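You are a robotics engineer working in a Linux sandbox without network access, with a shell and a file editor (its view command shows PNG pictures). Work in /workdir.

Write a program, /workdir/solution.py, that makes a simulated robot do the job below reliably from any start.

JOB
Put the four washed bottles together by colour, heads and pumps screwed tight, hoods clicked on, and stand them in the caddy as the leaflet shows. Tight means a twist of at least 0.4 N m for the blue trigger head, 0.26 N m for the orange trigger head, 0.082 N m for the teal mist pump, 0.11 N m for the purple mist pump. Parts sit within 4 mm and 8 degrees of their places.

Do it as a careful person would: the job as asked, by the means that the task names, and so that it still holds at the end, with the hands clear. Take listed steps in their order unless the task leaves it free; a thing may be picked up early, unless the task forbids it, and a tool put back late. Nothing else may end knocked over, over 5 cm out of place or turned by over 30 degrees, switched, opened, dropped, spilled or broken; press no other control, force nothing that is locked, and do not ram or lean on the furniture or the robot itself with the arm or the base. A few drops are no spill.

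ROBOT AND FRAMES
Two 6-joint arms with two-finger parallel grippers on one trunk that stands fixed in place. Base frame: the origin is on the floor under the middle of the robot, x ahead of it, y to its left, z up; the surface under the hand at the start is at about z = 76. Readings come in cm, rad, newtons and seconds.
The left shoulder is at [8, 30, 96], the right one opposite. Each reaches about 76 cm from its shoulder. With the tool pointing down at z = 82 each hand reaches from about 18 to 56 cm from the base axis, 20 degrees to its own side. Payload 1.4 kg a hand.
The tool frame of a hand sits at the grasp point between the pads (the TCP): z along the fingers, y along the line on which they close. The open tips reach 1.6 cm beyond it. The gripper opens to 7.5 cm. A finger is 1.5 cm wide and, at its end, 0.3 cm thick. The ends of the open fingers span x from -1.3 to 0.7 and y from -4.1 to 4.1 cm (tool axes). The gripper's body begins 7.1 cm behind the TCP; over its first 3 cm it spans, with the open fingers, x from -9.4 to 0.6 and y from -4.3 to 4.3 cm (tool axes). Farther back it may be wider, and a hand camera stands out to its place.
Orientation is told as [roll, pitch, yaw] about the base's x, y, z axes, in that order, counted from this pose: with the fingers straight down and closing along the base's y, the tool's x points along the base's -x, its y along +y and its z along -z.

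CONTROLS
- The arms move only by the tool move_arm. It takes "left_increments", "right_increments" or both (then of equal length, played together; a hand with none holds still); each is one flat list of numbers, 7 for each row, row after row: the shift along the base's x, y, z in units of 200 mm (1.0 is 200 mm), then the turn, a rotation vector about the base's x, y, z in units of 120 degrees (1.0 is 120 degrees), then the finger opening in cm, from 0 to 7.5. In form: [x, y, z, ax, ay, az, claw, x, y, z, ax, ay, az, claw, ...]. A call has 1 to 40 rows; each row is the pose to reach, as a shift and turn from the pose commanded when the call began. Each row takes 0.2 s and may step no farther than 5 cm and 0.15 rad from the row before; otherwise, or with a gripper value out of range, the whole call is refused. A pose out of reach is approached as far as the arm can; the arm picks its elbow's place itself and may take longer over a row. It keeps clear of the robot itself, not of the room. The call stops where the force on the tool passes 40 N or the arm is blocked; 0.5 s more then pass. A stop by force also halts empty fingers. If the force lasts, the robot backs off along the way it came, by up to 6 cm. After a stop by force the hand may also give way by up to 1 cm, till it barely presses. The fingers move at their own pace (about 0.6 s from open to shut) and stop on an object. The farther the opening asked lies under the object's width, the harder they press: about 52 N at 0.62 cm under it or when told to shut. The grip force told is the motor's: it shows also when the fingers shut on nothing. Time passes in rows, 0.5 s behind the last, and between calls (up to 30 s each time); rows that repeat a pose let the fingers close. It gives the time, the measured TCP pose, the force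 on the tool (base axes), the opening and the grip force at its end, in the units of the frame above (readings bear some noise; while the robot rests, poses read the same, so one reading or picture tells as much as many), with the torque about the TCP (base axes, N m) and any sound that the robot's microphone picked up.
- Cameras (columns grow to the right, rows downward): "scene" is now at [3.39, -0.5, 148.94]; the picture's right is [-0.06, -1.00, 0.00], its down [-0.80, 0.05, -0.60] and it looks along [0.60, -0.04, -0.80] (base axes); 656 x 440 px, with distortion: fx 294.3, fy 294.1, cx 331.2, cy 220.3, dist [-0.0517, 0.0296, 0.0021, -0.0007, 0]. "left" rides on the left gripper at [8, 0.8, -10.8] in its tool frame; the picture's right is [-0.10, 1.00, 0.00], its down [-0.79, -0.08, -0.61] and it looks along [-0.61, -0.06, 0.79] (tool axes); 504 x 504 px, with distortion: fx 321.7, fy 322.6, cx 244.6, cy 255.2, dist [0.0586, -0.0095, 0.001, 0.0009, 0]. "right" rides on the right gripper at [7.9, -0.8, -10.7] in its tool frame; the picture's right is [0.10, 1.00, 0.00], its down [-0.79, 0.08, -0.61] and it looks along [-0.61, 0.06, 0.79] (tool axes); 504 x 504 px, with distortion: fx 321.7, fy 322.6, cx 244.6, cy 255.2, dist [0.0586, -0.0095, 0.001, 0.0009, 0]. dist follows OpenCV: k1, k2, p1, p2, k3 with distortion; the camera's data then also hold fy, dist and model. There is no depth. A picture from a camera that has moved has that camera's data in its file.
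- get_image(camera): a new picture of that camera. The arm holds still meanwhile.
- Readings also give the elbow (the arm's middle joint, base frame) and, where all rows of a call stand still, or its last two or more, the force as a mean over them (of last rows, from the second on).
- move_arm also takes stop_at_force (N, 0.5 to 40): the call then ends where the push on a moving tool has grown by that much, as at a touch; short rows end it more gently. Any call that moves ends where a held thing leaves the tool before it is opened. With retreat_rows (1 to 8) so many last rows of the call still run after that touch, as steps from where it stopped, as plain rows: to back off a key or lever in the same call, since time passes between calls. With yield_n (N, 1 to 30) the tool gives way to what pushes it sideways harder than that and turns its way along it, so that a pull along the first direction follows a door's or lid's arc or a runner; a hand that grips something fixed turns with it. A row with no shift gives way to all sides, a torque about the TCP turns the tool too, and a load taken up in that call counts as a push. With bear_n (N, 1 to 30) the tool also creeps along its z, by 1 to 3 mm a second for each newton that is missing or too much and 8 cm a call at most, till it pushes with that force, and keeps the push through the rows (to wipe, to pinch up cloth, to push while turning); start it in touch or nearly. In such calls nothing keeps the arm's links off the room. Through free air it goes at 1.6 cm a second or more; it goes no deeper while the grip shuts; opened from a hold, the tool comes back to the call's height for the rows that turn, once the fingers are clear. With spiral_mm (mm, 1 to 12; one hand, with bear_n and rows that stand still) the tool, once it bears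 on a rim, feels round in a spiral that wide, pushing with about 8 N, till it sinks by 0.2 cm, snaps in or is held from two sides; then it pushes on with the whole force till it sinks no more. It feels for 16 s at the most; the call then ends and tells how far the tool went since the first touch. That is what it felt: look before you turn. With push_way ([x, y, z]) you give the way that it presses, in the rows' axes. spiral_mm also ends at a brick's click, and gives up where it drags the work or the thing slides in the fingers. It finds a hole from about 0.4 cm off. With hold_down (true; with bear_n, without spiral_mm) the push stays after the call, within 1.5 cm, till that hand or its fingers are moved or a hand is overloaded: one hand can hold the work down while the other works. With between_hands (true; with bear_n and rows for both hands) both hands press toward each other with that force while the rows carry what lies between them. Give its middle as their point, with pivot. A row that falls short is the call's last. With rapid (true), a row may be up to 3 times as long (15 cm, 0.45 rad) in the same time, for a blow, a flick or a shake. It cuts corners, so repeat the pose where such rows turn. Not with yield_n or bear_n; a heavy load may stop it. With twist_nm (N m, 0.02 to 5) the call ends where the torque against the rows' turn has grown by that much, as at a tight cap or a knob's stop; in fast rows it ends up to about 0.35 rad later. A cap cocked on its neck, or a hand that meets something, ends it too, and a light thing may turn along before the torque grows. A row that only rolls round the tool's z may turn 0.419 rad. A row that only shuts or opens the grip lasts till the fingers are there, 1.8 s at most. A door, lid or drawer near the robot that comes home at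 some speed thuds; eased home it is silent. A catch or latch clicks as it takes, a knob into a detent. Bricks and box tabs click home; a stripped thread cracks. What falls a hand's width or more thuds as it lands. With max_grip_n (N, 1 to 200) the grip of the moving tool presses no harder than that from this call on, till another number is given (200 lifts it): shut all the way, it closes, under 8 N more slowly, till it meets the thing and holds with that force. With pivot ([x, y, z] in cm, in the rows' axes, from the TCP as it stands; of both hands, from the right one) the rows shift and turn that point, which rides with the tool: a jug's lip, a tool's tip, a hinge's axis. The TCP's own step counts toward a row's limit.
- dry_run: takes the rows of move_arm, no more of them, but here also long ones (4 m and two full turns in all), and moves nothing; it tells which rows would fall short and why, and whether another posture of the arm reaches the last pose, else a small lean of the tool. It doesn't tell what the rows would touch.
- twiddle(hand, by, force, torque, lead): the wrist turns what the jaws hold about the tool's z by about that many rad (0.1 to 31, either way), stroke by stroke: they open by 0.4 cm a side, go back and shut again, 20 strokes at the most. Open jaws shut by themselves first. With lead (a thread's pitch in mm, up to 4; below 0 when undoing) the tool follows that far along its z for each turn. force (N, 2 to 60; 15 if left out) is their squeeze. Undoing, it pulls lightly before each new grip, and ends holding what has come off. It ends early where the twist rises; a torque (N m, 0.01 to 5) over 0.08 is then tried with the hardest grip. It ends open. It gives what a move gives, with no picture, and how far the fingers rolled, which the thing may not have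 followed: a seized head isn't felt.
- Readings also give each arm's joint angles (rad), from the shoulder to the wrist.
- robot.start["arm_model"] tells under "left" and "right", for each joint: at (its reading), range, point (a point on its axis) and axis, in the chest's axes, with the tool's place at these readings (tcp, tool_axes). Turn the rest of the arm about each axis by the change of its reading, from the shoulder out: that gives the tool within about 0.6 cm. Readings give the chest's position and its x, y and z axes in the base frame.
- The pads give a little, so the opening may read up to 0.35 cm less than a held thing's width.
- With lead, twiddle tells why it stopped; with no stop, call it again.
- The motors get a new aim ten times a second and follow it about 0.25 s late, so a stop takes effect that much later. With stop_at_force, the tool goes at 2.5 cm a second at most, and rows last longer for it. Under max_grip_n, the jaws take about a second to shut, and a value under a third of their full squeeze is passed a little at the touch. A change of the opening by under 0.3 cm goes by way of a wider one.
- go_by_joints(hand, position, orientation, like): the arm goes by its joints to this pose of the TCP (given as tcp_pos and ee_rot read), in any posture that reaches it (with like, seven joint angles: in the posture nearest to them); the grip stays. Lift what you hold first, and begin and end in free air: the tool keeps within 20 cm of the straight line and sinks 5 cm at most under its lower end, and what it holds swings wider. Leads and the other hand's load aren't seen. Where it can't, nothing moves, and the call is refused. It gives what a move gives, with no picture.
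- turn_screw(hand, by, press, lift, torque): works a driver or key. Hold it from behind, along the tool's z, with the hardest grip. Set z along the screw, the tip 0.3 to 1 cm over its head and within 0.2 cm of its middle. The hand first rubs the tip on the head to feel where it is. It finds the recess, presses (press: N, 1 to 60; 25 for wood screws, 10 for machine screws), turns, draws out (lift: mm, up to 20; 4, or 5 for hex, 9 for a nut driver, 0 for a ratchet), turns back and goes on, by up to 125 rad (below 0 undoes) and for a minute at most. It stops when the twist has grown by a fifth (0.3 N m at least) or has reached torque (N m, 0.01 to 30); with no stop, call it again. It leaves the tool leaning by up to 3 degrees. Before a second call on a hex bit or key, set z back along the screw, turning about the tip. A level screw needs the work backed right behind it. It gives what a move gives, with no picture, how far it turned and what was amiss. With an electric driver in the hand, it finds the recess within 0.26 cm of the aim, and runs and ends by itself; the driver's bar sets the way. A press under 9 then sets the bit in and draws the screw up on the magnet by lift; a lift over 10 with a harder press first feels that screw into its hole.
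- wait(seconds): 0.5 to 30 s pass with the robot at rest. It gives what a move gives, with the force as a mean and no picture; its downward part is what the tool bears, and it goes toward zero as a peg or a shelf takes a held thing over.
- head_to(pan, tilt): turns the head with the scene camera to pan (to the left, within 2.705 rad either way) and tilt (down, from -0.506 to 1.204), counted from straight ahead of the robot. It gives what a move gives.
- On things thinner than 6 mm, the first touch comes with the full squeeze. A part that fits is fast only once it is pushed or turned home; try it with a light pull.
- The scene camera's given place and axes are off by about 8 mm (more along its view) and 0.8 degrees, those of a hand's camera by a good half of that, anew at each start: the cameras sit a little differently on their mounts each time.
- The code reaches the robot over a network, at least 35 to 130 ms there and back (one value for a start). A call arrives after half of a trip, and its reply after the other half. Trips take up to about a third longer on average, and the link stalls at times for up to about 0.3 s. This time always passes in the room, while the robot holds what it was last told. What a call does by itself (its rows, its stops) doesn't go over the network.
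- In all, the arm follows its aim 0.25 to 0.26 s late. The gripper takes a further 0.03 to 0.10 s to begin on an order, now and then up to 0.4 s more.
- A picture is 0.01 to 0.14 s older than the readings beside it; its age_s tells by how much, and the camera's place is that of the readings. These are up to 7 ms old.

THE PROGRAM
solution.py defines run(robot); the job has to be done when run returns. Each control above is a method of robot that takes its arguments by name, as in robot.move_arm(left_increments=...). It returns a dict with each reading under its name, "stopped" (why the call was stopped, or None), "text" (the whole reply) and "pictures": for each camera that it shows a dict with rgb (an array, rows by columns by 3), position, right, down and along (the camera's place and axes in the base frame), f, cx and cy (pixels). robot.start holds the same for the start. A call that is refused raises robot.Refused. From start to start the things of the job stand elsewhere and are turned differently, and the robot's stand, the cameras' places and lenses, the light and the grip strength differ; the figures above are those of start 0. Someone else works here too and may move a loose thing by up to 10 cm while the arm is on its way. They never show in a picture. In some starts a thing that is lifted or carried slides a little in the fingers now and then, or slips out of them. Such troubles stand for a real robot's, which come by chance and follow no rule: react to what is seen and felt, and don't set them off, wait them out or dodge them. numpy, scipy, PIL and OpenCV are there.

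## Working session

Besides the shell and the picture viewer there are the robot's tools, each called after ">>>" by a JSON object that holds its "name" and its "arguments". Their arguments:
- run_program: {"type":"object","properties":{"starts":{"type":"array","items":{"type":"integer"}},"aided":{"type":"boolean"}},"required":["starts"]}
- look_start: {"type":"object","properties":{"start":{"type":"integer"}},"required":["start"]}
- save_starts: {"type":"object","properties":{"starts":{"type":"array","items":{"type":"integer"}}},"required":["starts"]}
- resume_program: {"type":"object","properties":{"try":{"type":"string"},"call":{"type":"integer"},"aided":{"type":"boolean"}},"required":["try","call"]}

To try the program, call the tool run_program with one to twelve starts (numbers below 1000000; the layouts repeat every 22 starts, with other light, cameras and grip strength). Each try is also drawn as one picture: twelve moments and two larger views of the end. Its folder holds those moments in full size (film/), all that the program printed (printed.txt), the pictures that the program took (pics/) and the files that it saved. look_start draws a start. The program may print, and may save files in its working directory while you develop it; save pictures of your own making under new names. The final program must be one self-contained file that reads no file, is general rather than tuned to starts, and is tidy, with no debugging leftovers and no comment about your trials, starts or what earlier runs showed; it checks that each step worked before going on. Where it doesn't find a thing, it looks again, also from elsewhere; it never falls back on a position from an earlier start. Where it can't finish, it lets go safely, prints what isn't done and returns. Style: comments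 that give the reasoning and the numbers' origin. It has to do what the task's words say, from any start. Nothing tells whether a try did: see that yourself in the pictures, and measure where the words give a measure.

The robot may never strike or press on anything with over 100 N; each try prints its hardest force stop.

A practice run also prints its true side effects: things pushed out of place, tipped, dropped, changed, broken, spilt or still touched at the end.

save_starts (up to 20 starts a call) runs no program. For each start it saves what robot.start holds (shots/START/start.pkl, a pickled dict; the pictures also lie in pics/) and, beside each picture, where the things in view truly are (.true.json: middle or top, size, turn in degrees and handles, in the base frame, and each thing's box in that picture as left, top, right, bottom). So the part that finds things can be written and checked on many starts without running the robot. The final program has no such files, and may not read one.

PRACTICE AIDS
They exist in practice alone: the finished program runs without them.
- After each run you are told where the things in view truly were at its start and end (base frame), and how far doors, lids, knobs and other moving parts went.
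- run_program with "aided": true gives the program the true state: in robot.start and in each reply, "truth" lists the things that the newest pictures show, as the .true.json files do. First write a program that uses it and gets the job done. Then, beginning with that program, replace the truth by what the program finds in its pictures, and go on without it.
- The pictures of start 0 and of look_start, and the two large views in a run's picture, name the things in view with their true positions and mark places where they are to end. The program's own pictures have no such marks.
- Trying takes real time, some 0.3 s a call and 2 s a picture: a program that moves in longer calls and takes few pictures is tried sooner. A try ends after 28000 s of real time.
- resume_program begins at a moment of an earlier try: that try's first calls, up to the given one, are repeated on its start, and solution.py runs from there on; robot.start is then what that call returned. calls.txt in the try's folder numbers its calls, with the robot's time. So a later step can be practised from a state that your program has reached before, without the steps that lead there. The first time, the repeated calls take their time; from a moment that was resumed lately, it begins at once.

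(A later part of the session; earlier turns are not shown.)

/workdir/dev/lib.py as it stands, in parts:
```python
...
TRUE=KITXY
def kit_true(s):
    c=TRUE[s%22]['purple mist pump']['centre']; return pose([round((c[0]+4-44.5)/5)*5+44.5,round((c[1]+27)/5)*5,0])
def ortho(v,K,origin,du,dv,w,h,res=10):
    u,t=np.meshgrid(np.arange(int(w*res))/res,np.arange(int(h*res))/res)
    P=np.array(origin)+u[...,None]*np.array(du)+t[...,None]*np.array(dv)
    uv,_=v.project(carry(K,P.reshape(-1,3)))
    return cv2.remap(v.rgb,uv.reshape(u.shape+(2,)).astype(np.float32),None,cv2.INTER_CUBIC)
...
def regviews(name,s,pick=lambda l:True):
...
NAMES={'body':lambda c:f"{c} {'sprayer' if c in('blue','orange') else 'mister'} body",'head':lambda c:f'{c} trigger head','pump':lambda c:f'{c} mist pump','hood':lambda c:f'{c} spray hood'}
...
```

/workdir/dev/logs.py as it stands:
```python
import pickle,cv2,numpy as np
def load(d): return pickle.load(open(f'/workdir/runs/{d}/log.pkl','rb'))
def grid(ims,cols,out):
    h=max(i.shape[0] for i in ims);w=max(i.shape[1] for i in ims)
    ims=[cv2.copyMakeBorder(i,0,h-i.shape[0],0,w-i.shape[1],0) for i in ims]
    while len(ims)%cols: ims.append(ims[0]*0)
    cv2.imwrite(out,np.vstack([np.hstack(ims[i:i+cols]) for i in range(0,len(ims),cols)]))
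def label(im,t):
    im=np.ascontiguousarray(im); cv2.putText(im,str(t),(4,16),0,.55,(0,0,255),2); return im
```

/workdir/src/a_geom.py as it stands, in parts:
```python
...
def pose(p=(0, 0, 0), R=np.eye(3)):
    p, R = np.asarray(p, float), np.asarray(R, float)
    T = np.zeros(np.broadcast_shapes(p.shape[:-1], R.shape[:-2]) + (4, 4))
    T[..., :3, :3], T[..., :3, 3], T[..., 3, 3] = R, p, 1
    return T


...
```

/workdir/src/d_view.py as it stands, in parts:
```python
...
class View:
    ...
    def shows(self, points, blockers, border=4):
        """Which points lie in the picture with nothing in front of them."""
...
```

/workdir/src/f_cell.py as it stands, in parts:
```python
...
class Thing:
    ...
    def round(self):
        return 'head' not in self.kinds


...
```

```bash
cd /workdir; cat src/g_plan.py; cat dev/lib.py
```

```text
# ---------------------------------------------------------------------------------------------
# Room for an arm, and ways through it
# ---------------------------------------------------------------------------------------------

@lru_cache(None)
def probes(hand):
    """Points over a hand, the way each moves as the fingers open, and the margin each keeps.
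    They lie closest at the fingertips; the margin grows with their spacing."""
    groups = [(PALM.skin(1.5), 0), (CAMERA_BODY[hand].skin(1.2), 0)]
    for side, shape in FINGERS.items():
        groups += [(solid.skin(spacing), side) for solid, spacing in zip(shape.solids, (0.4, 0.8, 1.2))]
    points = np.vstack([p for p, _ in groups])
    sides = np.concatenate([np.full(len(p), side) for p, side in groups])
    return points, np.outer(sides, [0, 0.5, 0]), np.clip(-0.07 * (points[:, 2] + 1), 0, 0.7)


def hand_points(hand, T, opening):
    points, slide, margin = probes(hand)
    return carry(T, points + np.multiply.outer(opening, slide)), margin


def gaps(points, obstacles, reach, floor=True):
    flat = points.reshape(-1, 3)
    found = np.minimum(flat[:, 2] - ground(flat, 0.2), reach) if floor else np.full(len(flat), reach)
    low, high = flat.min(0) - reach, flat.max(0) + reach
    for shape, T in obstacles:
        corners = carry(T, shape.corners)
        if (corners.max(0) > low).all() and (corners.min(0) < high).all():
            found = np.minimum(found, shape.gap(T, flat, reach))
    return found.reshape(points.shape[:-1])


def clearance(arm, q, opening, obstacles, load=None):
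    """The least distance, up to 2 cm, of the arm from obstacles and bench in each of the postures q.
    load is a held shape with its pose in the tool frame."""
    joints, T = arm.body(q)
    obstacles = obstacles + [(TRUNK, arm.base)]
    points, margin = hand_points(arm.hand, T, opening)
    least = (gaps(points, obstacles, 2.7) - margin).min(-1)
    # Balls stand for the wrist, the motor beside it and the forearm.
    wrist, bend, elbow = joints[:, 3], joints[:, 2], joints[:, 1]
    balls = [wrist + k * arm.motor_way(joints) for k in (0, 4, 6.5)] + [(wrist + bend) / 2 + 4 * arm.motor_way(joints)]
    balls += [bend + k * (elbow - bend) for k in (0, 0.2, 0.4, 0.6)]
    least = np.minimum(least, gaps(np.stack(balls, 1), obstacles, 6.3).min(-1) - 4.3)
    if load:
        least = np.minimum(least, gaps(carry(T @ load[1], load[0].skin(0.7)), obstacles, 2).min(-1))
    return np.minimum(least, 2)


def above_bench(T, opening):
    """A quick first test for many tool poses: the height of the hand's outermost corners."""
    corners = np.array([[-0.6, 0.2, 1.4], [0.7, 0.2, 1.4], [-9.5, 2.4, -6], [0.8, 2.4, -6]])
    corners = corners + np.multiply.outer(opening, [[0, 0.5, 0]])
    rest = np.broadcast_to([[10, 0, -10.8], [7, 0, -9.5]], corners.shape[:-2] + (2, 3))
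    points = carry(T, np.concatenate([corners, corners * [1, -1, 1], rest], -2))
    return (points[..., 2] - ground(points)).min(-1)


def densely(waypoints):
    """A path through postures in steps of about a centimetre at the hand."""
    return np.vstack([np.linspace(a, b, int(norm((b - a) * [45, 45, 35, 25, 18, 10])) + 2)
                      for a, b in zip(waypoints, waypoints[1:])])


def find_path(arm, start, goal, opening, obstacles, load=None):
    """A clear way between two postures: straight if it can be, else lifted by as little as will
    do, else by way of a random posture. Near its ends it may be as tight as they are."""
    def clear(waypoints):
        path = densely(waypoints)
        count = np.arange(len(path))
        need = np.minimum(1.2, np.minimum(ends[0] + 0.08 * count, ends[1] + 0.08 * count[::-1]) - 0.15)
        for part in (count[3::6], count):
            if len(part) and (clearance(arm, path[part], opening, obstacles, load) < need[part]).any():
                return None
        return path

    def raised(q, height):
        for back in np.linspace(0, 1, 6):  # the higher it goes, the less far the arm reaches
            T = arm.tool(q)
            inward = unit((arm.body(q)[0][0] - T[:3, 3]) * [1, 1, 0])
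            lifted = arm.posture(shifted(T, height * (UP + back * inward)))
            if leeway(lifted) > 0.05:
                return lifted
        return q + [0, -0.02 * height, 0, 0, 0, 0]

    def choices():
        yield [start, goal]
        for height in (3, 6, 10, 15):
            first, last, middle = (raised(q, height) for q in (start, goal, (start + goal) / 2))
            yield from ([start, middle, goal], [start, first, goal], [start, last, goal],
                        [start, first, last, goal], [start, first, raised((first + last) / 2, 5), last, goal])
        for k in range(150):
            first, last = raised(start, RNG.uniform(0, 14)), raised(goal, RNG.uniform(0, 14))
            middle = first + RNG.uniform(0.2, 0.8) * (last - first) + RNG.normal(0, 0.15 + k / 400, 6)
            if leeway(middle) > 0.05:
                yield [start, first, middle, last, goal] if k % 3 else [start, middle, goal]

    ends = clearance(arm, np.array([start, goal]), opening, obstacles, load)
    return next((path for path in map(clear, choices()) if path is not None), None)


def surroundings(cell, arm, *without):
    return FIXTURES + cell.loose(arm.held, *without) + cell.other(arm).shapes()


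def travel(cell, arm, goal, speed=1.0):
    load = (arm.held.shape, arm.grip) if arm.held else None
    path = find_path(arm, arm.q, goal, arm.opening, surroundings(cell, arm), load)
    if path is None:
        raise Failed(f'no clear way for the {arm.hand} arm')
    stopped = cell.follow(arm, path, speed * (0.7 if load else 1))
    if stopped:
        raise Failed(f'the {arm.hand} arm stopped on its way: {stopped}')


def park(cell, *arms):
    for arm in arms:
        if abs(arm.q - PARKED).max() > 0.1:
            travel(cell, arm, PARKED)


# ---------------------------------------------------------------------------------------------
# Choosing a grasp that works both where a thing is and where it is to go
# ---------------------------------------------------------------------------------------------

BACK = 4.5  # the straight part of an approach or retreat
HANDLE_COST = {'neck': 1.0, 'tube': 2.0}


class Grasps:
    """Random grasps round a shape's axis: tool (the tool's pose in the shape's frame), the width
    between the pads, the opening to come in with, and a merit. lean is the range of the angle
    between the fingers and the way down the axis."""

    def __init__(self, shape, count, handles=None, lean=(-np.pi, np.pi)):
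        usable = [h for h in shape.handles if handles is None or h[0] in handles]
        chosen = RNG.integers(len(usable), size=count)
        what, low, high, self.width = (np.array(column)[chosen] for column in zip(*usable))
        turn = np.where(what == 'shroud', np.pi * RNG.integers(2, size=count), RNG.uniform(0, 2 * np.pi, count))
        z, lean = RNG.uniform(low, high), RNG.uniform(*lean, count)
        contact = np.c_[RNG.uniform(-0.7, 0.1, count) * abs(np.sin(lean)), np.zeros(count), RNG.uniform(-1.2, 0.9, count)]
        self.tool = pose(np.outer(z, UP)) @ spin(2, turn) @ spin(1, lean) @ TOOL_DOWN @ pose(-contact)
        self.opening = np.minimum(self.width + RNG.choice([0.6, 0.9, 1.4, 2.2], count), FULL_OPEN)
        # A round handle touches a pad along a line. The longer that is, the less the thing can
        # swivel; the deeper inside the pad, the less a small error matters.
        line = z[:, None] + np.linspace(-2, 2, 21)
        x, _, ahead = np.moveaxis(carry(inv(self.tool), line[..., None] * UP), -1, 0)
        depth = np.min([1.4 - ahead, 0.7 - x, 0.77 * (x + 0.6) + 0.64 * (1.4 - ahead), x + 1.9, ahead + 2.6], 0)
        depth[(line < low[:, None]) | (line > high[:, None])] = 0
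        length, depth = 0.2 * (depth > 0.1).sum(1), depth.max(1)
        self.merit = (0.6 * np.minimum(length, 2.2) + 2.5 * np.minimum(depth, 0.7)
                      - np.array([HANDLE_COST.get(w, 0) for w in what]))
        self.what = what
        self.keep((length > 0.7) & (depth > 0.35))

    def keep(self, which):
        for name, column in vars(self).items():
            setattr(self, name, column[which])

    def fits(self, hand, shape, i):
        """How far the open fingers stay from the rest of the thing on their way in; below zero
        if they would hit it, or shut on anything but the handle."""
        def least(T, opening):
            points, margin = hand_points(hand, T, opening)
            return (gaps(points, [(shape, HOME)], 1.5, False) - margin / 2).min(-1)
        found = np.min([least(backed(self.tool[i], back), self.opening[i]) for back in (0, 1.2, 2.8)], 0)
        return np.where(least(self.tool[i], self.width[i] + 0.2) < -0.03, -1, found)


def backed(T, by):
    return T @ pose([0, 0, -by])


def ways_out(cell, thing):
    """Lists of shifts that take a thing from where it rests into the open, the simplest first."""
    if thing.kinds[0] in TUBE and thing.pose[2, 2] > 0.98 and thing.pose[2, 3] > 83:
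        return [[(TUBE[thing.kinds[0]] + 0.9) * UP]]  # it hangs by its tube in a rack or a neck
    if thing.kinds[0] == 'body' and CADDY.gap(HOME, thing.pose[None, :3, 3] + UP)[0] < 0:
        return [[5 * UP]]
    obstacles = FIXTURES + cell.loose(thing)
    skin = carry(thing.pose, thing.shape.skin(0.4))
    allowed = np.minimum(gaps(skin, obstacles, 1) - 0.08, 0.2)

    def free(shifts):
        corners = [np.zeros(3)] + shifts + [shifts[-1] + 10 * UP]
        steps = np.vstack([np.linspace(a, b, int(norm(b - a) / 0.5) + 2)[1:] for a, b in zip(corners, corners[1:])])
        return all((gaps(skin + part[:, None], obstacles, 1) >= allowed).all() for part in (steps[::5], steps))
    found = [[3 * UP]] if free([3 * UP]) else []
    for distance in (1.5, 3, 5, 8, 11) if not found else ():
        for a in np.arange(16) * np.pi / 8:
            aside = distance * np.array([np.cos(a), np.sin(a), 0])
            for rise in (0.3, 1.2):
                shifts = [rise * UP, aside + rise * UP, aside + 3 * UP]
                if free(shifts):
                    found.append(shifts)
                    break
        if len(found) > 3:
            break
    return found[:8]


def reachable(arm, T, opening, shifts):
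    """Leeway of the arm at tool poses T, backed off from them and at each shift; -1 if too low."""
    found = np.where(above_bench(T, opening) > 0.2, leeway(arm.posture(T)), -1)
    for other in [lambda A: backed(A, BACK)] + [lambda A, by=by: shifted(A, by) for by in shifts]:
        i = np.flatnonzero(found > 0.06)
        found[i] = np.minimum(found[i], leeway(arm.posture(other(T[i]))))
    return found


def room(arm, T, opening, width, shifts, obstacles):
    """Clearance of the open hand coming in to T, and of the shut one along the shifts."""
    found = np.full(len(T), 2.0)
    corners = [np.zeros(3)] + shifts
    stages = [(backed(T, back), opening) for back in (0, 1.5, 3, BACK)]
    stages += [(shifted(T, by), width) for a, b in zip(corners, corners[1:])
               for by in np.linspace(a, b, int(norm(b - a) / 1.6) + 2)[1:]]
    for poses, jaws in stages:
        i = np.flatnonzero(found > 0.1)
        if len(i):
            found[i] = np.minimum(found[i], clearance(arm, arm.posture(poses[i]), jaws[i], obstacles))
    return found


def comfort(leeways, gap):
    return 5 * np.minimum(leeways, 0.3) + 4 * np.minimum(gap, 0.4) + 0.7 * np.minimum(gap, 1)


class Pick:
    """One way to take a thing, and perhaps to put it somewhere."""

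    def __init__(self, arm, grasps, i, shifts, merit):
        self.arm, self.shifts, self.merit, self.goal = arm, shifts, merit, None
        self.tool, self.width, self.opening, self.what = grasps.tool[i], grasps.width[i], grasps.opening[i], grasps.what[i]


def find_picks(arm, shape, T, ways, obstacles, grasps, wanted=60, extra=None):
    """The best grasps that can take a shape from pose T. extra is a merit for each grasp."""
    tools, picks = T @ grasps.tool, []
    merits = grasps.merit + (0 if extra is None else extra(tools))
    for shifts in ways:
        leeways = np.full(len(tools), -1.0)
        leeways[merits > -9] = reachable(arm, tools[merits > -9], grasps.opening[merits > -9], shifts)
        order = np.argsort(-(merits + comfort(leeways, above_bench(tools, grasps.opening)) + RNG.uniform(0, 1, len(tools))))
        order, before = order[leeways[order] > 0.06][:2400], len(picks)
        for i in np.array_split(order, len(order) // 120 + 1) if len(order) else ():
            gap = clearance(arm, arm.posture(tools[i]), grasps.opening[i], obstacles)
            i = i[gap > 0.1]
            if len(i):
                gap = grasps.fits(arm.hand, shape, i)
                i, gap = i[gap > 0.15], gap[gap > 0.15]
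            if len(i):
                gap = np.minimum(gap, room(arm, tools[i], grasps.opening[i], grasps.width[i], shifts, obstacles))
                picks += [Pick(arm, grasps, k, shifts, merits[k] + comfort(leeways[k], g)) for k, g in zip(i, gap) if g > 0.12]
            if len(picks) - before >= wanted:
                break
        if len(picks) >= wanted:
            break
    return sorted(picks, key=lambda p: -p.merit)


class Goal:
    """Poses at any of which a thing may be set down from drop cm above, and a merit for each."""

    def __init__(self, poses, drop, merits=0.0):
        self.poses, self.drop = poses.reshape(-1, 4, 4), drop
        self.merits = np.zeros(len(self.poses)) + merits


def turned(T, count=24):
    """The poses T, each turned about its own z in even steps."""
    return (T.reshape(-1, 1, 4, 4) @ spin(2, np.arange(count) * 2 * np.pi / count)).reshape(-1, 4, 4)


def find_places(arm, tools, openings, widths, goal, obstacles, budget=600):
    """For each grasp, the best pose of the goal that it can set the thing at, and that one's merit."""
    T = (goal.poses[None] @ tools[:, None]).reshape(-1, 4, 4)
    grasp, place = np.divmod(np.arange(len(T)), len(goal.poses))
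    shifts = [goal.drop * UP]
    leeways = reachable(arm, T, openings[grasp], shifts)
    order = np.argsort(-(comfort(leeways, 0) + goal.merits[place] + RNG.uniform(0, 1, len(T))))
    order = order[leeways[order] > 0.06][:4 * budget]
    best, merits = np.zeros(len(tools), int), np.full(len(tools), -np.inf)
    for k, i in enumerate(np.array_split(order, len(order) // 120 + 1) if len(order) else ()):
        if k * 120 > budget and merits.max() > -np.inf:
            break
        gap = room(arm, T[i], openings[grasp[i]], widths[grasp[i]], shifts, obstacles)
        for j, g in zip(i, gap):
            merit = comfort(leeways[j], g) + goal.merits[place[j]]
            if g > 0.15 and merit > merits[grasp[j]]:
                best[grasp[j]], merits[grasp[j]] = place[j], merit
    return best, merits


def find_transfer(cell, thing, goal, start=None, obstacles=None, handles=None):
    """The best Pick, with its goal pose, that takes a thing to the goal in one grasp, or None."""
    ways = ways_out(cell, thing) if start is None else [[3 * UP]]
    start = thing.pose if start is None else start
    obstacles = FIXTURES + cell.loose(thing) if obstacles is None else obstacles
    found = []
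    for arm in cell.arms.values():
        grasps = Grasps(thing.shape, 40000, handles)
        grasps.keep(reachable(arm, start @ grasps.tool, grasps.opening, []) > 0.06)
        # Grasps that reach none of a sample of the goal's poses are not worth a closer look.
        some = goal.poses[RNG.permutation(len(goal.poses))[:24]]
        grasps.keep(np.arange(min(len(grasps.tool), 90000 // len(some))))
        if not len(grasps.tool):
            continue
        there = reachable(arm, (some[:, None] @ grasps.tool).reshape(-1, 4, 4), np.tile(grasps.opening, len(some)),
                          [goal.drop * UP]).reshape(len(some), -1).max(0)
        grasps.merit += 3 * np.minimum(there, 0.3)
        grasps.keep(there > 0.06)
        if len(goal.poses) == 1 and len(grasps.tool):
            grasps.keep(clearance(arm, arm.posture(some[0] @ grasps.tool), grasps.opening, obstacles) > 0.15)
        picks = find_picks(arm, thing.shape, start, ways, obstacles, grasps) if len(grasps.tool) else []
        if picks:
            places, merits = find_places(arm, *(np.array([getattr(p, name) for p in picks])
                                                for name in ('tool', 'opening', 'width')), goal, obstacles)
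            for pick, place, merit in zip(picks, places, merits):
                pick.goal, pick.merit = goal.poses[place], pick.merit + merit
            found += [p for p in picks if p.merit > -np.inf]
    return max(found, key=lambda p: p.merit, default=None)
# loads src/*.py into one namespace (as the final file will be)
import os
os.environ.setdefault('OPENBLAS_NUM_THREADS','1')
import glob,pickle,time,sys
for _f in sorted(glob.glob('/workdir/src/*.py')): exec(compile(open(_f).read(),_f,'exec'),globals())
from logs import load,grid,label
np.set_printoptions(precision=2,suppress=True,linewidth=170)
if not hasattr(View,'paint_match'): View.paint_match=lambda *a:0
def overlay(v,parts,sc=1,crop=None,blockers=(),col=(0,255,0),px=3,im=None,gain=True):
    if im is None:
        g=min(2.2,200/np.percentile(v.rgb,97)) if gain else 1
        im=cv2.resize(np.clip(v.rgb[...,::-1]*max(g,1),0,255).astype(np.uint8),None,fx=sc,fy=sc,interpolation=cv2.INTER_CUBIC)
    if parts:
        t=Trace(v,parts,np.zeros(3),list(blockers),px)
        for u in t.uv: cv2.circle(im,tuple(np.round(((u+.5)*sc-.5)*4).astype(int)),2 if sc<2 else 4,col,-1,cv2.LINE_AA,2)
    if crop is not None:
        x,y,w,h=[int(c*sc) for c in crop]; im=cv2.copyMakeBorder(im,2000,2000,2000,2000,0)[2000+y:2000+y+h,2000+x:2000+x+w].copy()
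    return im
KITXY={}
for s in range(22):
    import json
    for c in ('scene','left','right'):
        for o in json.load(open(f'/workdir/shots/{s}/pics/000_{c}.true.json'))['things']:
            KITXY.setdefault(s,{})[o['name']]=o
TRUE=KITXY
def kit_true(s):
    c=TRUE[s%22]['purple mist pump']['centre']; return pose([round((c[0]+4-44.5)/5)*5+44.5,round((c[1]+27)/5)*5,0])
def ortho(v,K,origin,du,dv,w,h,res=10):
    u,t=np.meshgrid(np.arange(int(w*res))/res,np.arange(int(h*res))/res)
    P=np.array(origin)+u[...,None]*np.array(du)+t[...,None]*np.array(dv)
    uv,_=v.project(carry(K,P.reshape(-1,3)))
    return cv2.remap(v.rgb,uv.reshape(u.shape+(2,)).astype(np.float32),None,cv2.INTER_CUBIC)
def toolpose(s,h): return pose(s[h+'_tcp_pos'],Rotation.from_euler('xyz',s[h+'_ee_rot']).as_matrix())@TOOL_DOWN
def thing_pose(o):
    return pose(o['centre'])@spin(2,o['yaw']*DEG)
def regviews(name,s,pick=lambda l:True):
    L=load(name); out,mounts=pickle.load(open(f'/workdir/runs/{name}/reg.pkl','rb')); K=kit_true(s); R=[]
    for i,l in enumerate(L):
        if i not in out or not pick(l): continue
        v=View(l['pic'],out[i][0]); v.i,v.log,v.tool,v.name=i,l,out[i][1],name
        if l['cam']!='scene':
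            I=inv(mounts[l['cam']]); v.robot=[(x,A,.15) for x,A in fingers(I,l['state'][l['cam']+'_opening'])]+[(PALM,I,.3),(Shape([Solid(box((-9,1),(-12,12),(-9,-6.3)))]),I,0)]
        v.truth={o['name']:{**o,'centre':at(inv(K),o['centre'])} for o in list(TRUE[s%22].values())+list(l.get('truth') or []) if 'centre' in o}
        R.append(v)
    return R
NAMES={'body':lambda c:f"{c} {'sprayer' if c in('blue','orange') else 'mister'} body",'head':lambda c:f'{c} trigger head','pump':lambda c:f'{c} mist pump','hood':lambda c:f'{c} spray hood'}
def upright_pose(o,kind,K):
    c=at(inv(K),o['centre']); z=o['foot_top_z'][0]
    if kind in('body','hood'): return pose([c[0],c[1],ground(c) if z<76.8 else z])
    if kind=='pump': return pose([c[0],c[1],o['foot_top_z'][1]-3.2])
    T=pose([c[0],c[1],o['foot_top_z'][1]-5.3])@spin(2,np.pi+o['yaw']*DEG); return T@pose([-.6,0,0])
class FakeRobot:
    def __init__(s,start): s.start=pickle.load(open(f'/workdir/shots/{start}/start.pkl','rb'))
def fake_cell(s):
    cell=Cell(FakeRobot(s)); K=kit_true(s); cell.arms={h:Arm(h,inv(K)) for h in SIDE}; cell.read(cell.reply)
    for a in cell.arms.values(): a.q=PARKED.copy(); a.locate()
    for c in CLOSURE:
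        for k in ('body',CLOSURE[c])+(('hood',) if CLOSURE[c]=='pump' else ()):
            t=Thing(c,k); o=TRUE[s%22][NAMES[k](c)]; cell.things.append(t)
            if o.get('tilt',9)<2: t.pose=upright_pose(o,k,K)
    return cell
def getthing(cell,c,k): return [t for t in cell.things if t.colour==c and t.kinds[0]==k][0]
def desc(p,T):
    if p is None: return None
    f=lambda A:f"tilt{np.degrees(np.arccos(-A[2,2])):.0f} az{np.degrees(np.arctan2(A[1,2],A[0,2])):.0f} p{A[:3,3].round(1)} lw{leeway(p.arm.posture(A)):.2f}"
    return f"{p.arm.hand} {p.what} m{p.merit:.1f} op+{p.opening-p.width:.1f} z{p.tool[2,3]:.1f} | {f(T@p.tool)}"+(f" -> {f(p.goal@p.tool)}" if p.goal is not None else '')
```

```bash
cd /workdir; cat dev/logs.py dev/ex.py dev/t6.py dev/mont.py; cat solution.py | head -80; cat shots/15/pics/000_scene.true.json | head -60; ls v | tail -50
```

```text
import pickle,cv2,numpy as np
def load(d): return pickle.load(open(f'/workdir/runs/{d}/log.pkl','rb'))
def grid(ims,cols,out):
    h=max(i.shape[0] for i in ims);w=max(i.shape[1] for i in ims)
    ims=[cv2.copyMakeBorder(i,0,h-i.shape[0],0,w-i.shape[1],0) for i in ims]
    while len(ims)%cols: ims.append(ims[0]*0)
    cv2.imwrite(out,np.vstack([np.hstack(ims[i:i+cols]) for i in range(0,len(ims),cols)]))
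def label(im,t):
    im=np.ascontiguousarray(im); cv2.putText(im,str(t),(4,16),0,.55,(0,0,255),2); return im
# quick exploration helpers
import numpy as np,time,pickle,cv2
from kin import *
np.set_printoptions(precision=2,suppress=True,linewidth=160)
def pose(az,tilt,roll=0,lat=0):
    az,tilt,roll,lat=np.radians([az,tilt,roll,lat])
    return Rz(az)@Ry(-tilt)@Rx(lat)@Rz(roll)@R0
def ok(side,p,R,m=0.03):
    q=ik(side,np.array(p,float),R)
    return q is not None and (q>LO+m).all() and (q<HI-m).all()
class X:
    def __init__(s,robot):
        s.r=robot; s.last=dict(robot.start); s.log=[]; s.claw={h:round(min(7.5,robot.start[h+'_opening']),2) for h in SIDE}
        for h in SIDE:
            if robot.start[h+'_grip_force']>3: s.claw[h]=0
    def upd(s,r):
        s.last.update({k:v for k,v in r.items() if k!='pictures'})
        if r['stopped']: print('STOPPED',r['stopped'])
        ex=[l for l in r['text'].split('\n') if not l.startswith(('left_','right_','chest','head pan','t:','left joints','right joints'))]
        if ex: print('TXT',ex)
        return r
    def P(s,h): return np.array(s.last[h+'_tcp_pos']),from_rpy(s.last[h+'_ee_rot'])
    def rows(s,h,path,claw):
        p0,Rr=s.P(h)
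        return [float(x) for p,R in path for x in (*((p-p0)/20),*(rvec(R@Rr.T)/np.radians(120)),claw)]
    def path(s,h,p,R,v,joint):
        p0,Rr=s.P(h); p=np.array(p,float)
        for n in range(1,200):
            if joint:
                a,b=ik(h,p0,Rr),ik(h,p,R); pa=[fk(h,a+(b-a)*i/n) for i in range(n+1)]
            else:
                w=rvec(R@Rr.T); pa=[(p0+(p-p0)*i/n,rot(w*i/n)@Rr) for i in range(n+1)]
            if all(np.linalg.norm(x[0]-y[0])<v and np.linalg.norm(rvec(x[1]@y[1].T))<0.14 for x,y in zip(pa,pa[1:])): return pa[1:]
    def go(s,h,p,R=None,claw=None,v=4,joint=False,**kw):
        if R is None: R=s.P(h)[1]
        if not ok(h,p,R,0): print('!! unreachable',h,p,ik(h,np.array(p,float),R)); return
        if claw is not None: s.claw[h]=claw
        while True:
            pa=s.path(h,p,R,v,joint)
            r=s.upd(s.r.move_arm(**{h+'_increments':s.rows(h,pa[:40],s.claw[h])},**kw))
            if len(pa)<=40 or r['stopped']: return r
    def rel(s,h,d,**kw): return s.go(h,s.P(h)[0]+d,**kw)
    def grip(s,h,claw,**kw):
        s.claw[h]=claw
        r=s.upd(s.r.move_arm(**{h+'_increments':[0,0,0,0,0,0,claw]},**kw)); s.show(h); return r
    def show(s,h,tag=''):
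        l=s.last; print(tag,h,'t',l['t'],l[h+'_tcp_pos'],l[h+'_ee_rot'],'F',l[h+'_ft_force'],'T',l[h+'_torque'],'open',l[h+'_opening'],l[h+'_grip_force'])
    def pic(s,c,tag=''):
        r=s.r.get_image(camera=c); p=r['pictures'][c]
        s.log.append(dict(cam=c,tag=tag,pic=p,state=dict(s.last),truth=r.get('truth')))
        pickle.dump(s.log,open('log.pkl','wb')); return p
    def truth(s,*names):
        for o in s.last.get('truth',[]):
            if any(n in o['name'] for n in names): print('   T',{k:v for k,v in o.items() if k!='size'})
def find(x,name):
    for o in x.last.get('truth',[]):
        if name in o['name']: return o
X.find=find
def brief(x,h,names,tag=''):
    l=x.last
    s=f"{tag} t{l['t']} p{l[h+'_tcp_pos']} yaw{np.degrees(l[h+'_ee_rot'][2]):.0f} F{l[h+'_ft_force']} T{l[h+'_torque']} o{l[h+'_opening']}"
    for n in names:
        o=x.find(n)
        if o: s+=f" |{o['centre']} y{o['yaw']:.0f} t{o['tilt']}"
    print(s)
X.brief=brief
CAMP={'left':np.array([8,.8,-10.8]),'right':np.array([7.9,-.8,-10.7])}
def camR(h):
    s=SIDE[h]; M=np.array([[-.1*s,1,0],[-.79,-.08*s,-.61],[-.61,-.06*s,.79]]).T
    u,_,v=np.linalg.svd(M); return u@v
BODY=np.array([[0,4,1.6],[0,-4,1.6],[10,0,-10.8],[8,0,-8.8],[-9.4,5,-7],[-9.4,-5,-7],[.6,6,-7],[.6,-6,-7],[-11,0,-17],[-4,0,-24]])
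def view(h,target,az,el,dist,zmin,rng,tries=60,xmax=99,pix=(0,-.38)):
    best=None
    d=-np.array([np.cos(el)*np.cos(az),np.cos(el)*np.sin(az),np.sin(el)]); c=np.array(target)-dist*d
    for k in range(tries):
        ray=camR(h)@unit([pix[0]+rng.uniform(-.1,.1),pix[1]+rng.uniform(-.05,.05),1])
        ax=np.cross(ray,d); R=rot(d*rng.uniform(-np.pi,np.pi))@rot(unit(ax)*np.arccos(ray@d))
        p=c-R@CAMP[h]; q=ik(h,p,R)
        if q is None: continue
        m=min((q-LO).min(),(HI-q).min(),q[2]-.5,q[4]-.35,2.8-q[4]); B=p+BODY@R.T
        if m>.05 and B[:,2].min()>zmin and B[:,0].max()<xmax and B[:,0].min()>16 and (best is None or m>best[0]): best=(m,p,R,q)
    return best
def safe_go(x,h,p,R,zmin):
    a=ik(h,*x.P(h)); b=ik(h,p,R)
    low=min((lambda P:(P[0]+BODY@P[1].T)[:,2].min())(fk(h,a+(b-a)*t)) for t in np.linspace(0,1,15))
    if low<zmin-1.5:
        q=(a+b)/2; q[1]=min(q[1],0.0); q[2]=1.5; q[3]=.8
        x.go(h,*fk(h,q),joint=True)
    x.go(h,p,R,joint=True)
from t5 import *
ims=[]
def g2(v,T):
    res=44; im=ortho(v,T,[-5,0,6],[1,0,0],[0,0,-1],11,10,res); g=min(2.5,230/np.percentile(im,98)); im=(im*g).clip(0,255).astype(np.uint8)[...,::-1].copy()
    for k in range(12):
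        for j in range(11): cv2.circle(im,(k*res,j*res),1,(0,0,255),-1)
        cv2.putText(im,str(k-5),(k*res,435),0,.4,(0,0,255),1); cv2.putText(im,str(6-k),(2,k*res+4),0,.4,(0,0,255),1)
    return im
T=pose([6.5,-20,86.6])@spin(2,np.pi); c=[]
for n,s in RUNS:
    o=TRUE[s]['blue trigger head']
    if o.get('tilt',9)>1: continue
    for v in regviews(n,s,lambda l:l['cam']!='scene'):
        if v.shows(carry(T,np.array([[-3,0,5],[4.5,0,4.5],[4,0,0]])),[],5).all():
            d=at(inv(T),v.pose[:3,3])-[0,0,3]; c.append((d[1]**2/norm(d)**3,len(c),v,d))
for sc,_,v,d in sorted(c,key=lambda x:-x[0])[:7]: ims.append(label(g2(v,T),f'{v.name[4:]}#{v.i} {d.round(0)}'))
v=regviews('009_start13',13,lambda l:l['tag']=='orange head')[0]
im=overlay(v,None,2.2,(160,0,230,260)); ims.append(im[:440,:484])
grid(ims,4,'../v/a.png')
import sys,cv2,numpy as np,glob,os
# usage: mont.py out cols scale files...
out,cols,sc=sys.argv[1],int(sys.argv[2]),float(sys.argv[3])
ims=[]
for f in sys.argv[4:]:
    im=cv2.imread(f); im=cv2.resize(im,None,fx=sc,fy=sc,interpolation=cv2.INTER_CUBIC if sc>1 else cv2.INTER_AREA)
    cv2.putText(im,os.path.basename(f)[:-4],(4,16),0,.55,(0,0,255),2); ims.append(im)
h=max(i.shape[0] for i in ims);w=max(i.shape[1] for i in ims)
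ims=[cv2.copyMakeBorder(i,0,h-i.shape[0],0,w-i.shape[1],0) for i in ims]
while len(ims)%cols: ims.append(ims[0]*0)
cv2.imwrite(out,np.vstack([np.hstack(ims[i:i+cols]) for i in range(0,len(ims),cols)]))
import sys,io,contextlib
sys.path.insert(0,'/workdir/dev')
from ex import *
def run(robot):
    with open('out.txt','w') as f, contextlib.redirect_stdout(f): work(robot)
def work(robot):
    x=X(robot); rng=np.random.default_rng(int(robot.start['pictures']['scene']['f']))
    T={o['name']:np.array(o['centre']) for o in robot.start['truth']}
    c=np.array([T['teal mist pump'][0]+4,T['teal mist pump'][1]+20,78]).round(1)
    park=lambda h:x.go(h,*fk(h,np.array([-.9,-.2,1.7,1.0,1.57,0])),joint=True)
    for h in SIDE:
        if x.P(h)[0][2]<95: x.rel(h,[0,0,9])
        park(h)
    x.pic('scene','s0')
    for h in SIDE:
        x.pic(h,'open'); x.grip(h,0); x.pic(h,'shut'); x.grip(h,3.5); x.pic(h,'half'); x.grip(h,7.5)
    robot.head_to(pan=-.5,tilt=1.0); x.pic('scene','s1')
    robot.head_to(pan=.35,tilt=1.0); x.pic('scene','s2')
    for h in SIDE:
        jobs=[('kit',c+[0,-6 if h=='right' else 2,0],rng.uniform(22,36),93.5) for i in range(11)]
        if h=='right':
            jobs+=[('orange head',T['orange trigger head'],rng.uniform(19,23),89.5)]*5+[('blue head',T['blue trigger head']+[0,0,2],rng.uniform(19,22),93)]*4
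        else:
            jobs+=[(n,T[n],rng.uniform(19,24),90) for n in T if 'body' in n for k in range(2)]
        for tag,t,dist,zmin in jobs:
            for k in range(60):
                v=view(h,t,rng.uniform(-np.pi,np.pi),rng.uniform(.5,1.5),dist+k*.05,zmin,rng,12,xmax=c[0]+15 if h=='right' or tag=='kit' else 75)
                if v: break
            if not v: print('none',tag); continue
            safe_go(x,h,v[1],v[2],zmin); x.pic(h,tag)
        safe_go(x,h,*fk(h,np.array([-.9,-.2,1.7,1.0,1.57,0])),93)
{"time_s": 0.0, "things": [{"name": "blue sprayer body", "centre": [53.8, -1.5, 82.4], "size": [5.6, 5.5, 11.7], "yaw": -52.0, "tilt": 0, "foot_top_z": [76.6, 88.3], "box": [248, 171, 270, 205]}, {"name": "teal mister body", "centre": [28.7, -25.6, 81.0], "size": [3.8, 3.8, 8.8], "yaw": -163.0, "tilt": 0, "foot_top_z": [76.6, 85.4], "box": [358, 217, 373, 238]}, {"name": "purple mister body", "centre": [36.8, 7.4, 81.0], "size": [3.2, 3.2, 8.8], "yaw": -121.0, "tilt": 0, "foot_top_z": [76.6, 85.4], "box": [237, 238, 255, 258]}, {"name": "orange sprayer body", "centre": [29.9, 0.1, 82.4], "size": [5.1, 5.0, 11.7], "yaw": -38.0, "tilt": 0, "foot_top_z": [76.6, 88.3], "box": [268, 244, 290, 273]}, {"name": "blue trigger head", "centre": [50.4, -35.0, 84.7], "size": [7.8, 3.3, 14.4], "yaw": 0.0, "tilt": 0, "foot_top_z": [77.5, 91.9], "box": [354, 132, 371, 168]}, {"name": "orange trigger head", "centre": [47.1, -51.6, 79.0], "size": [7.8, 3.3, 14.4], "yaw": -122.0, "tilt": 102, "foot_top_z": [75.8, 82.2], "box": [395, 139, 418, 177]}, {"name": "teal mist pump", "centre": [40.4, -35.3, 82.6], "size": [2.4, 2.4, 10.1], "yaw": -28.0, "tilt": 0, "foot_top_z": [77.6, 87.6], "box": [373, 170, 382, 191]}, {"name": "purple mist pump", "centre": [40.5, -42.0, 82.6], "size":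 [2.4, 2.4, 10.1], "yaw": -90.0, "tilt": 0, "foot_top_z": [77.6, 87.6], "box": [391, 162, 401, 184]}, {"name": "teal spray hood", "centre": [32.4, -37.8, 77.8], "size": [2.2, 2.2, 2.4], "yaw": -114.0, "tilt": 0, "foot_top_z": [76.6, 78.9], "box": [389, 202, 397, 212]}, {"name": "purple spray hood", "centre": [35.1, -46.4, 77.8], "size": [2.2, 2.2, 2.4], "yaw": 35.0, "tilt": 0, "foot_top_z": [76.6, 78.9], "box": [408, 186, 416, 196]}, {"name": "sponge", "centre": [65.0, 38.0, 77.6], "corners": [[66.3, 32.8, 76.3], [69.3, 41.2, 76.3], [63.7, 43.2, 76.3], [60.6, 34.8, 77.7]], "top_z": 79.2, "box": [114, 201, 150, 213]}, {"name": "blue gym shorts", "centre": [45.7, 57.9, 79.5], "corners": [[34.0, 49.2, 76.5], [55.8, 51.9, 76.3], [52.1, 67.6, 79.6], [32.4, 62.3, 76.4]], "top_z": 88.4, "own_corners": [[46.9, 62.2, 76.1], [35.2, 61.5, 76.1], [34.0, 50.6, 76.5], [48.6, 48.1, 76.2]], "lies_open": 0.18, "neck": [38.3, 55.3, 76.2], "box": [-3, 255, 108, 350]}, {"name": "left bench drawer", "centre": [44.8, 8.0, 63.3], "handles": [[24.9, 8.0, 65.9]], "moves": "slides", "axis": [-1.0, 0.0, 0.0], "now": 0.0, "shut_open": [0.0, 31.0], "box": [245, 286, 291, 310]}, {"name": "right bench drawer", "centre": [44.8, -54.0, 63.3], "handles": [[24.9, -54.0, 65.9]], "moves": "slides", "axis": [-1.0, 0.0, 0.0], "now": 0.0, "shut_open": [0.0, 31.0], "box": [418, 215, 453, 233]}]}a.png
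b.png
m0.png
m1.png
m2.png
m3.png
```

View /workdir/start0/pics/000_scene.png

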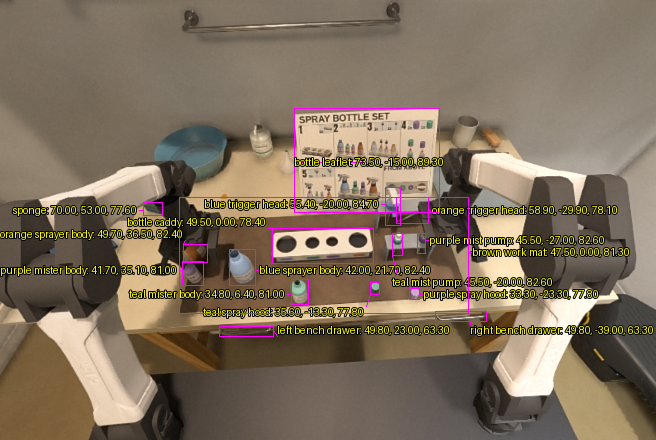

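```bash
cd /workdir/dev; cat > t7.py <<'E'
from lib import *
known=set(NAMES[k](c) for c in CLOSURE for k in NAMES)
for s in range(22):
    K=kit_true(s)
    print(s,K[:2,3],[(n,np.round(at(inv(K),o['centre']),0).tolist(),o.get('size') or o.get('top_z')) for n,o in TRUE[s].items() if n not in known and 'centre' in o and 'drawer' not in n and n not in('sponge','bottle caddy','brown work mat','bottle leaflet')])
for s in range(22):
    K=kit_true(s); print(s,end=': ')
    for c in CLOSURE:
        for k in ('body',CLOSURE[c])+(('hood',) if CLOSURE[c]=='pump' else ()):
            o=TRUE[s].get(NAMES[k](c))
            if k=='pump': continue
            p=at(inv(K),o['centre']); print(f"{c[0]}{k[0]}{k[1] if k!='body' else ''}({p[0]:.0f},{p[1]:.0f}"+(f" t{o['tilt']} y{o['yaw']:.0f}" if o.get('tilt',0)>2 else '')+")",end=' ')
    print()
E
python t7.py
```

```text
0 [49.5  0. ] []
1 [ 49.5 -15. ] [('blue gym shorts', [1.0, 73.0, 80.0], 88.4)]
2 [44.5 -5. ] [('blue gym shorts', [1.0, 73.0, 80.0], 88.4)]
3 [ 44.5 -10. ] []
4 [49.5 -5. ] []
5 [49.5 -5. ] [('blue gym shorts', [1.0, 73.0, 80.0], 88.4)]
6 [ 49.5 -10. ] []
7 [ 49.5 -10. ] [('blue gym shorts', [1.0, 73.0, 80.0], 88.4)]
8 [54.5 -5. ] [('blue gym shorts', [1.0, 73.0, 80.0], 88.4)]
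9 [ 44.5 -15. ] [('blue gym shorts', [1.0, 73.0, 80.0], 88.4)]
10 [49.5 -5. ] []
11 [54.5  0. ] []
12 [54.5  5. ] []
13 [49.5  0. ] []
14 [49.5 -5. ] []
15 [ 44.5 -15. ] [('blue gym shorts', [1.0, 73.0, 80.0], 88.4)]
16 [44.5  0. ] []
17 [44.5 -5. ] [('blue gym shorts', [1.0, 73.0, 80.0], 88.4)]
18 [44.5 -5. ] []
19 [ 54.5 -10. ] [('blue gym shorts', [1.0, 73.0, 80.0], 88.4)]
20 [54.5  0. ] []
21 [49.5 -5. ] []
0: tb(-15,6) tho(-14,-13) pb(-8,35) pho(-16,-23) bb(-8,22) bhe(6,-20) ob(0,36) ohe(9,-30 t88 y24) 
1: tb(11,22) tho(-8,-16) pb(11,14) pho(-15,-25) bb(3,28) bhe(3,-21 t102 y92) ob(-12,14) ohe(5,-40 t22 y-90) 
2: tb(19,8 t91 y-95) tho(-19,-22) pb(-16,12) pho(-11,-28) bb(10,34) bhe(10,-16 t99 y171) ob(1,20) ohe(8,-29 t107 y-77) 
3: tb(-9,-6) tho(-14,-17) pb(-15,18) pho(-10,-25) bb(13,15) bhe(6,-20) ob(-16,7) ohe(8,-30 t91 y34) 
4: tb(-8,26) tho(-19,-12 t90 y-94) pb(-13,19) pho(-12,-28) bb(6,38) bhe(6,-20) ob(10,29) ohe(21,-46 t102 y-23) 
5: tb(-4,20) tho(-8,-12) pb(-2,43) pho(-12,-28) bb(-14,8) bhe(4,-24 t102 y-144) ob(24,22 t101 y79) ohe(6,-32) 
6: tb(-16,13) tho(-10,-20) pb(-4,26) pho(-19,-25) bb(9,23) bhe(3,-23 t102 y-80) ob(-4,36) ohe(3,-33 t102 y173) 
7: tb(-10,-13) tho(-16,-19) pb(10,14) pho(-15,-28) bb(-14,19) bhe(3,-22 t102 y7) ob(-12,8) ohe(3,-36 t107 y-20) 
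8: tb(10,10) tho(-15,-15) pb(-11,12) pho(-16,-29) bb(12,31) bhe(2,-24 t102 y-97) ob(-5,38) ohe(-4,-42 t92 y-150) 
9: tb(-12,15) tho(-15,-22) pb(-14,28) pho(-19,-26 t90 y85) bb(24,17 t89 y-83) bhe(6,-20) ob(-0,26) ohe(2,-39 t102 y49) 
10: tb(-10,28) tho(-10,-16) pb(-11,37) pho(-15,-24) bb(9,24) bhe(9,-18 t101 y166) ob(-9,14) ohe(10,-34 t80 y24) 
11: tb(-9,31) tho(-18,-18) pb(-16,20) pho(-10,-29) bb(-10,4) bhe(6,-20) ob(-8,19) ohe(0,-35 t102 y-84) 
12: tb(-4,37) tho(-8,-19) pb(19,13 t90 y-92) pho(-8,-32) bb(-14,36) bhe(3,-24 t102 y-83) ob(1,47 t101 y-171) ohe(4,-37 t102 y-101) 
13: tb(-16,-6) tho(-19,-15) pb(11,13) pho(-11,-29) bb(-10,37) bhe(6,-20) ob(-10,17) ohe(7,-54 t107 y-162) 
14: tb(-16,-6) tho(-15,-20) pb(19,27 t90 y89) pho(-8,-35) bb(-1,20) bhe(4,-19 t43 y-163) ob(-3,36) ohe(2,-36 t96 y-162) 
15: tb(-16,-11) tho(-12,-23) pb(-8,22) pho(-9,-31) bb(9,14) bhe(6,-20) ob(-15,15) ohe(3,-37 t102 y-122) 
16: tb(-13,0) tho(-19,-15) pb(12,34) pho(-19,-20) bb(11,15) bhe(6,-20) ob(-9,35) ohe(10,-33 t80 y9) 
17: tb(-13,20) tho(-15,-15) pb(13,25) pho(-14,-28) bb(-10,3) bhe(4,-23 t102 y-80) ob(6,37) ohe(6,-32) 
18: tb(-5,25) tho(-15,-19) pb(-10,10) pho(-8,-23) bb(-5,49 t89 y167) bhe(10,-19 t102 y-14) ob(10,32) ohe(1,-37 t102 y-116) 
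19: tb(-12,28) tho(-11,-12) pb(-7,10) pho(-11,-22) bb(-3,30) bhe(6,-20) ob(-16,5) ohe(2,-32 t102 y107) 
20: tb(-14,22) tho(-16,-13) pb(-13,16) pho(-10,-30) bb(-12,6) bhe(6,-20) ob(5,23) ohe(-15,-41 t178 y177) 
21: tb(-13,-2) tho(-15,-18) pb(-16,20) pho(-11,-22) bb(13,12) bhe(6,-20) ob(-9,36) ohe(3,-31 t102 y-49) 
```

```bash
cd /workdir/dev; cat t5.py | head -20; cat > t8.py <<'E'
from lib import *
best=[]
for n,s in [('009_start15',15),('009_start2',2),('009_start7',7),('009_start13',13),('005_start0',0)]:
    for v in regviews(n,s,lambda l:l['cam']!='scene'):
        P=np.array([[14.3,6,76.7],[14.3,-36,76.7],[29.3,6,102.7],[29.3,-36,102.7]])
        k=v.shows(P,[]).sum(); best.append((k*100-norm(v.pose[:3,3]-[22,-15,90]),len(best),v))
best.sort(key=lambda b:-b[0])
ims=[]
for b in best[:1]:
    ims.append(ortho(b[2],None,[29.3,6.1,102.7],[0,-1,0],[-.5,0,-.866],42.2,30,24).clip(0,255).astype(np.uint8)[...,::-1])
grid(ims,1,'../v/a.png')
E
python t8.py
```

```text
from lib import *
RUNS=[(f'009_start{s}',s) for s in (13,2,7,12,15,20)]+[('005_start0',0),('006_start3',3),('006_start13',13),('006_start14',14)]
def rect(v,c,w,h,res,z0):
    d=v.pose[:3,3]-c; side=unit(np.cross(UP,d))
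    im=ortho(v,HOME,np.r_[c[:2],z0+h]-side*w/2,side,-UP,w,h,res); g=min(2.5,220/np.percentile(im,98)); im=(im*g).clip(0,255).astype(np.uint8)[...,::-1].copy()
    for k in range(h+1): cv2.line(im,(0,k*res),(12,k*res),(0,0,255),1); cv2.line(im,(w*res//2-4,k*res),(w*res//2+4,k*res),(0,0,255),1); cv2.putText(im,str(h-k),(12,k*res+4),0,.4,(0,0,255),1)
    return im
if __name__=='__main__':
  cand={}
  for n,s in RUNS:
    for v in regviews(n,s,lambda l:l['cam']!='scene'):
        for name,o in v.truth.items():
            if not any(k in name for k in('body','hood')) or o.get('tilt',9)>1 or ('pump' in name and abs(o['centre'][2]-82.6)>.1): continue
            c=o['centre']; z=o['foot_top_z']; pts=np.array([[*c[:2],z[0]+1 if 'pump' not in name else 84.5],[*c[:2],z[1]]])
            if not v.shows(pts,[(x,T,0) for x,T in LANDMARKS],25).all(): continue
            d=v.pose[:3,3]-pts.mean(0); sc=np.hypot(*d[:2])**2/norm(d)**3*(1 if norm(d)<36 else .3)
            cand.setdefault(name,[]).append((sc,len(cand.get(name,[])),v,c,z))
            cand[name]=sorted(cand[name],key=lambda x:-x[0])[:2]
  ims=[]
  for name in sorted(cand,key=lambda n:n.split()[-1]):Traceback (most recent call last):
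  File "/workdir/dev/t8.py", line 10, in <module>
    ims.append(ortho(b[2],None,[29.3,6.1,102.7],[0,-1,0],[-.5,0,-.866],42.2,30,24).clip(0,255).astype(np.uint8)[...,::-1])
               ~~~~~^^^^^^^^^^^^^^^^^^^^^^^^^^^^^^^^^^^^^^^^^^^^^^^^^^^^^^^^^^^^^^
  File "/workdir/dev/lib.py", line 31, in ortho
    uv,_=v.project(carry(K,P.reshape(-1,3)))
                   ~~~~~^^^^^^^^^^^^^^^^^^^
  File "/workdir/src/a_geom.py", line 63, in carry
    return points @ np.swapaxes(T[..., :3, :3], -1, -2) + T[..., None, :3, 3]
                                ~^^^^^^^^^^^^^
TypeError: 'NoneType' object is not subscriptable
```

```bash
cd /workdir/dev; sed -i 's/b\[2\],None/b[2],HOME/' t8.py; python t8.py
```

```text
(no output)
```

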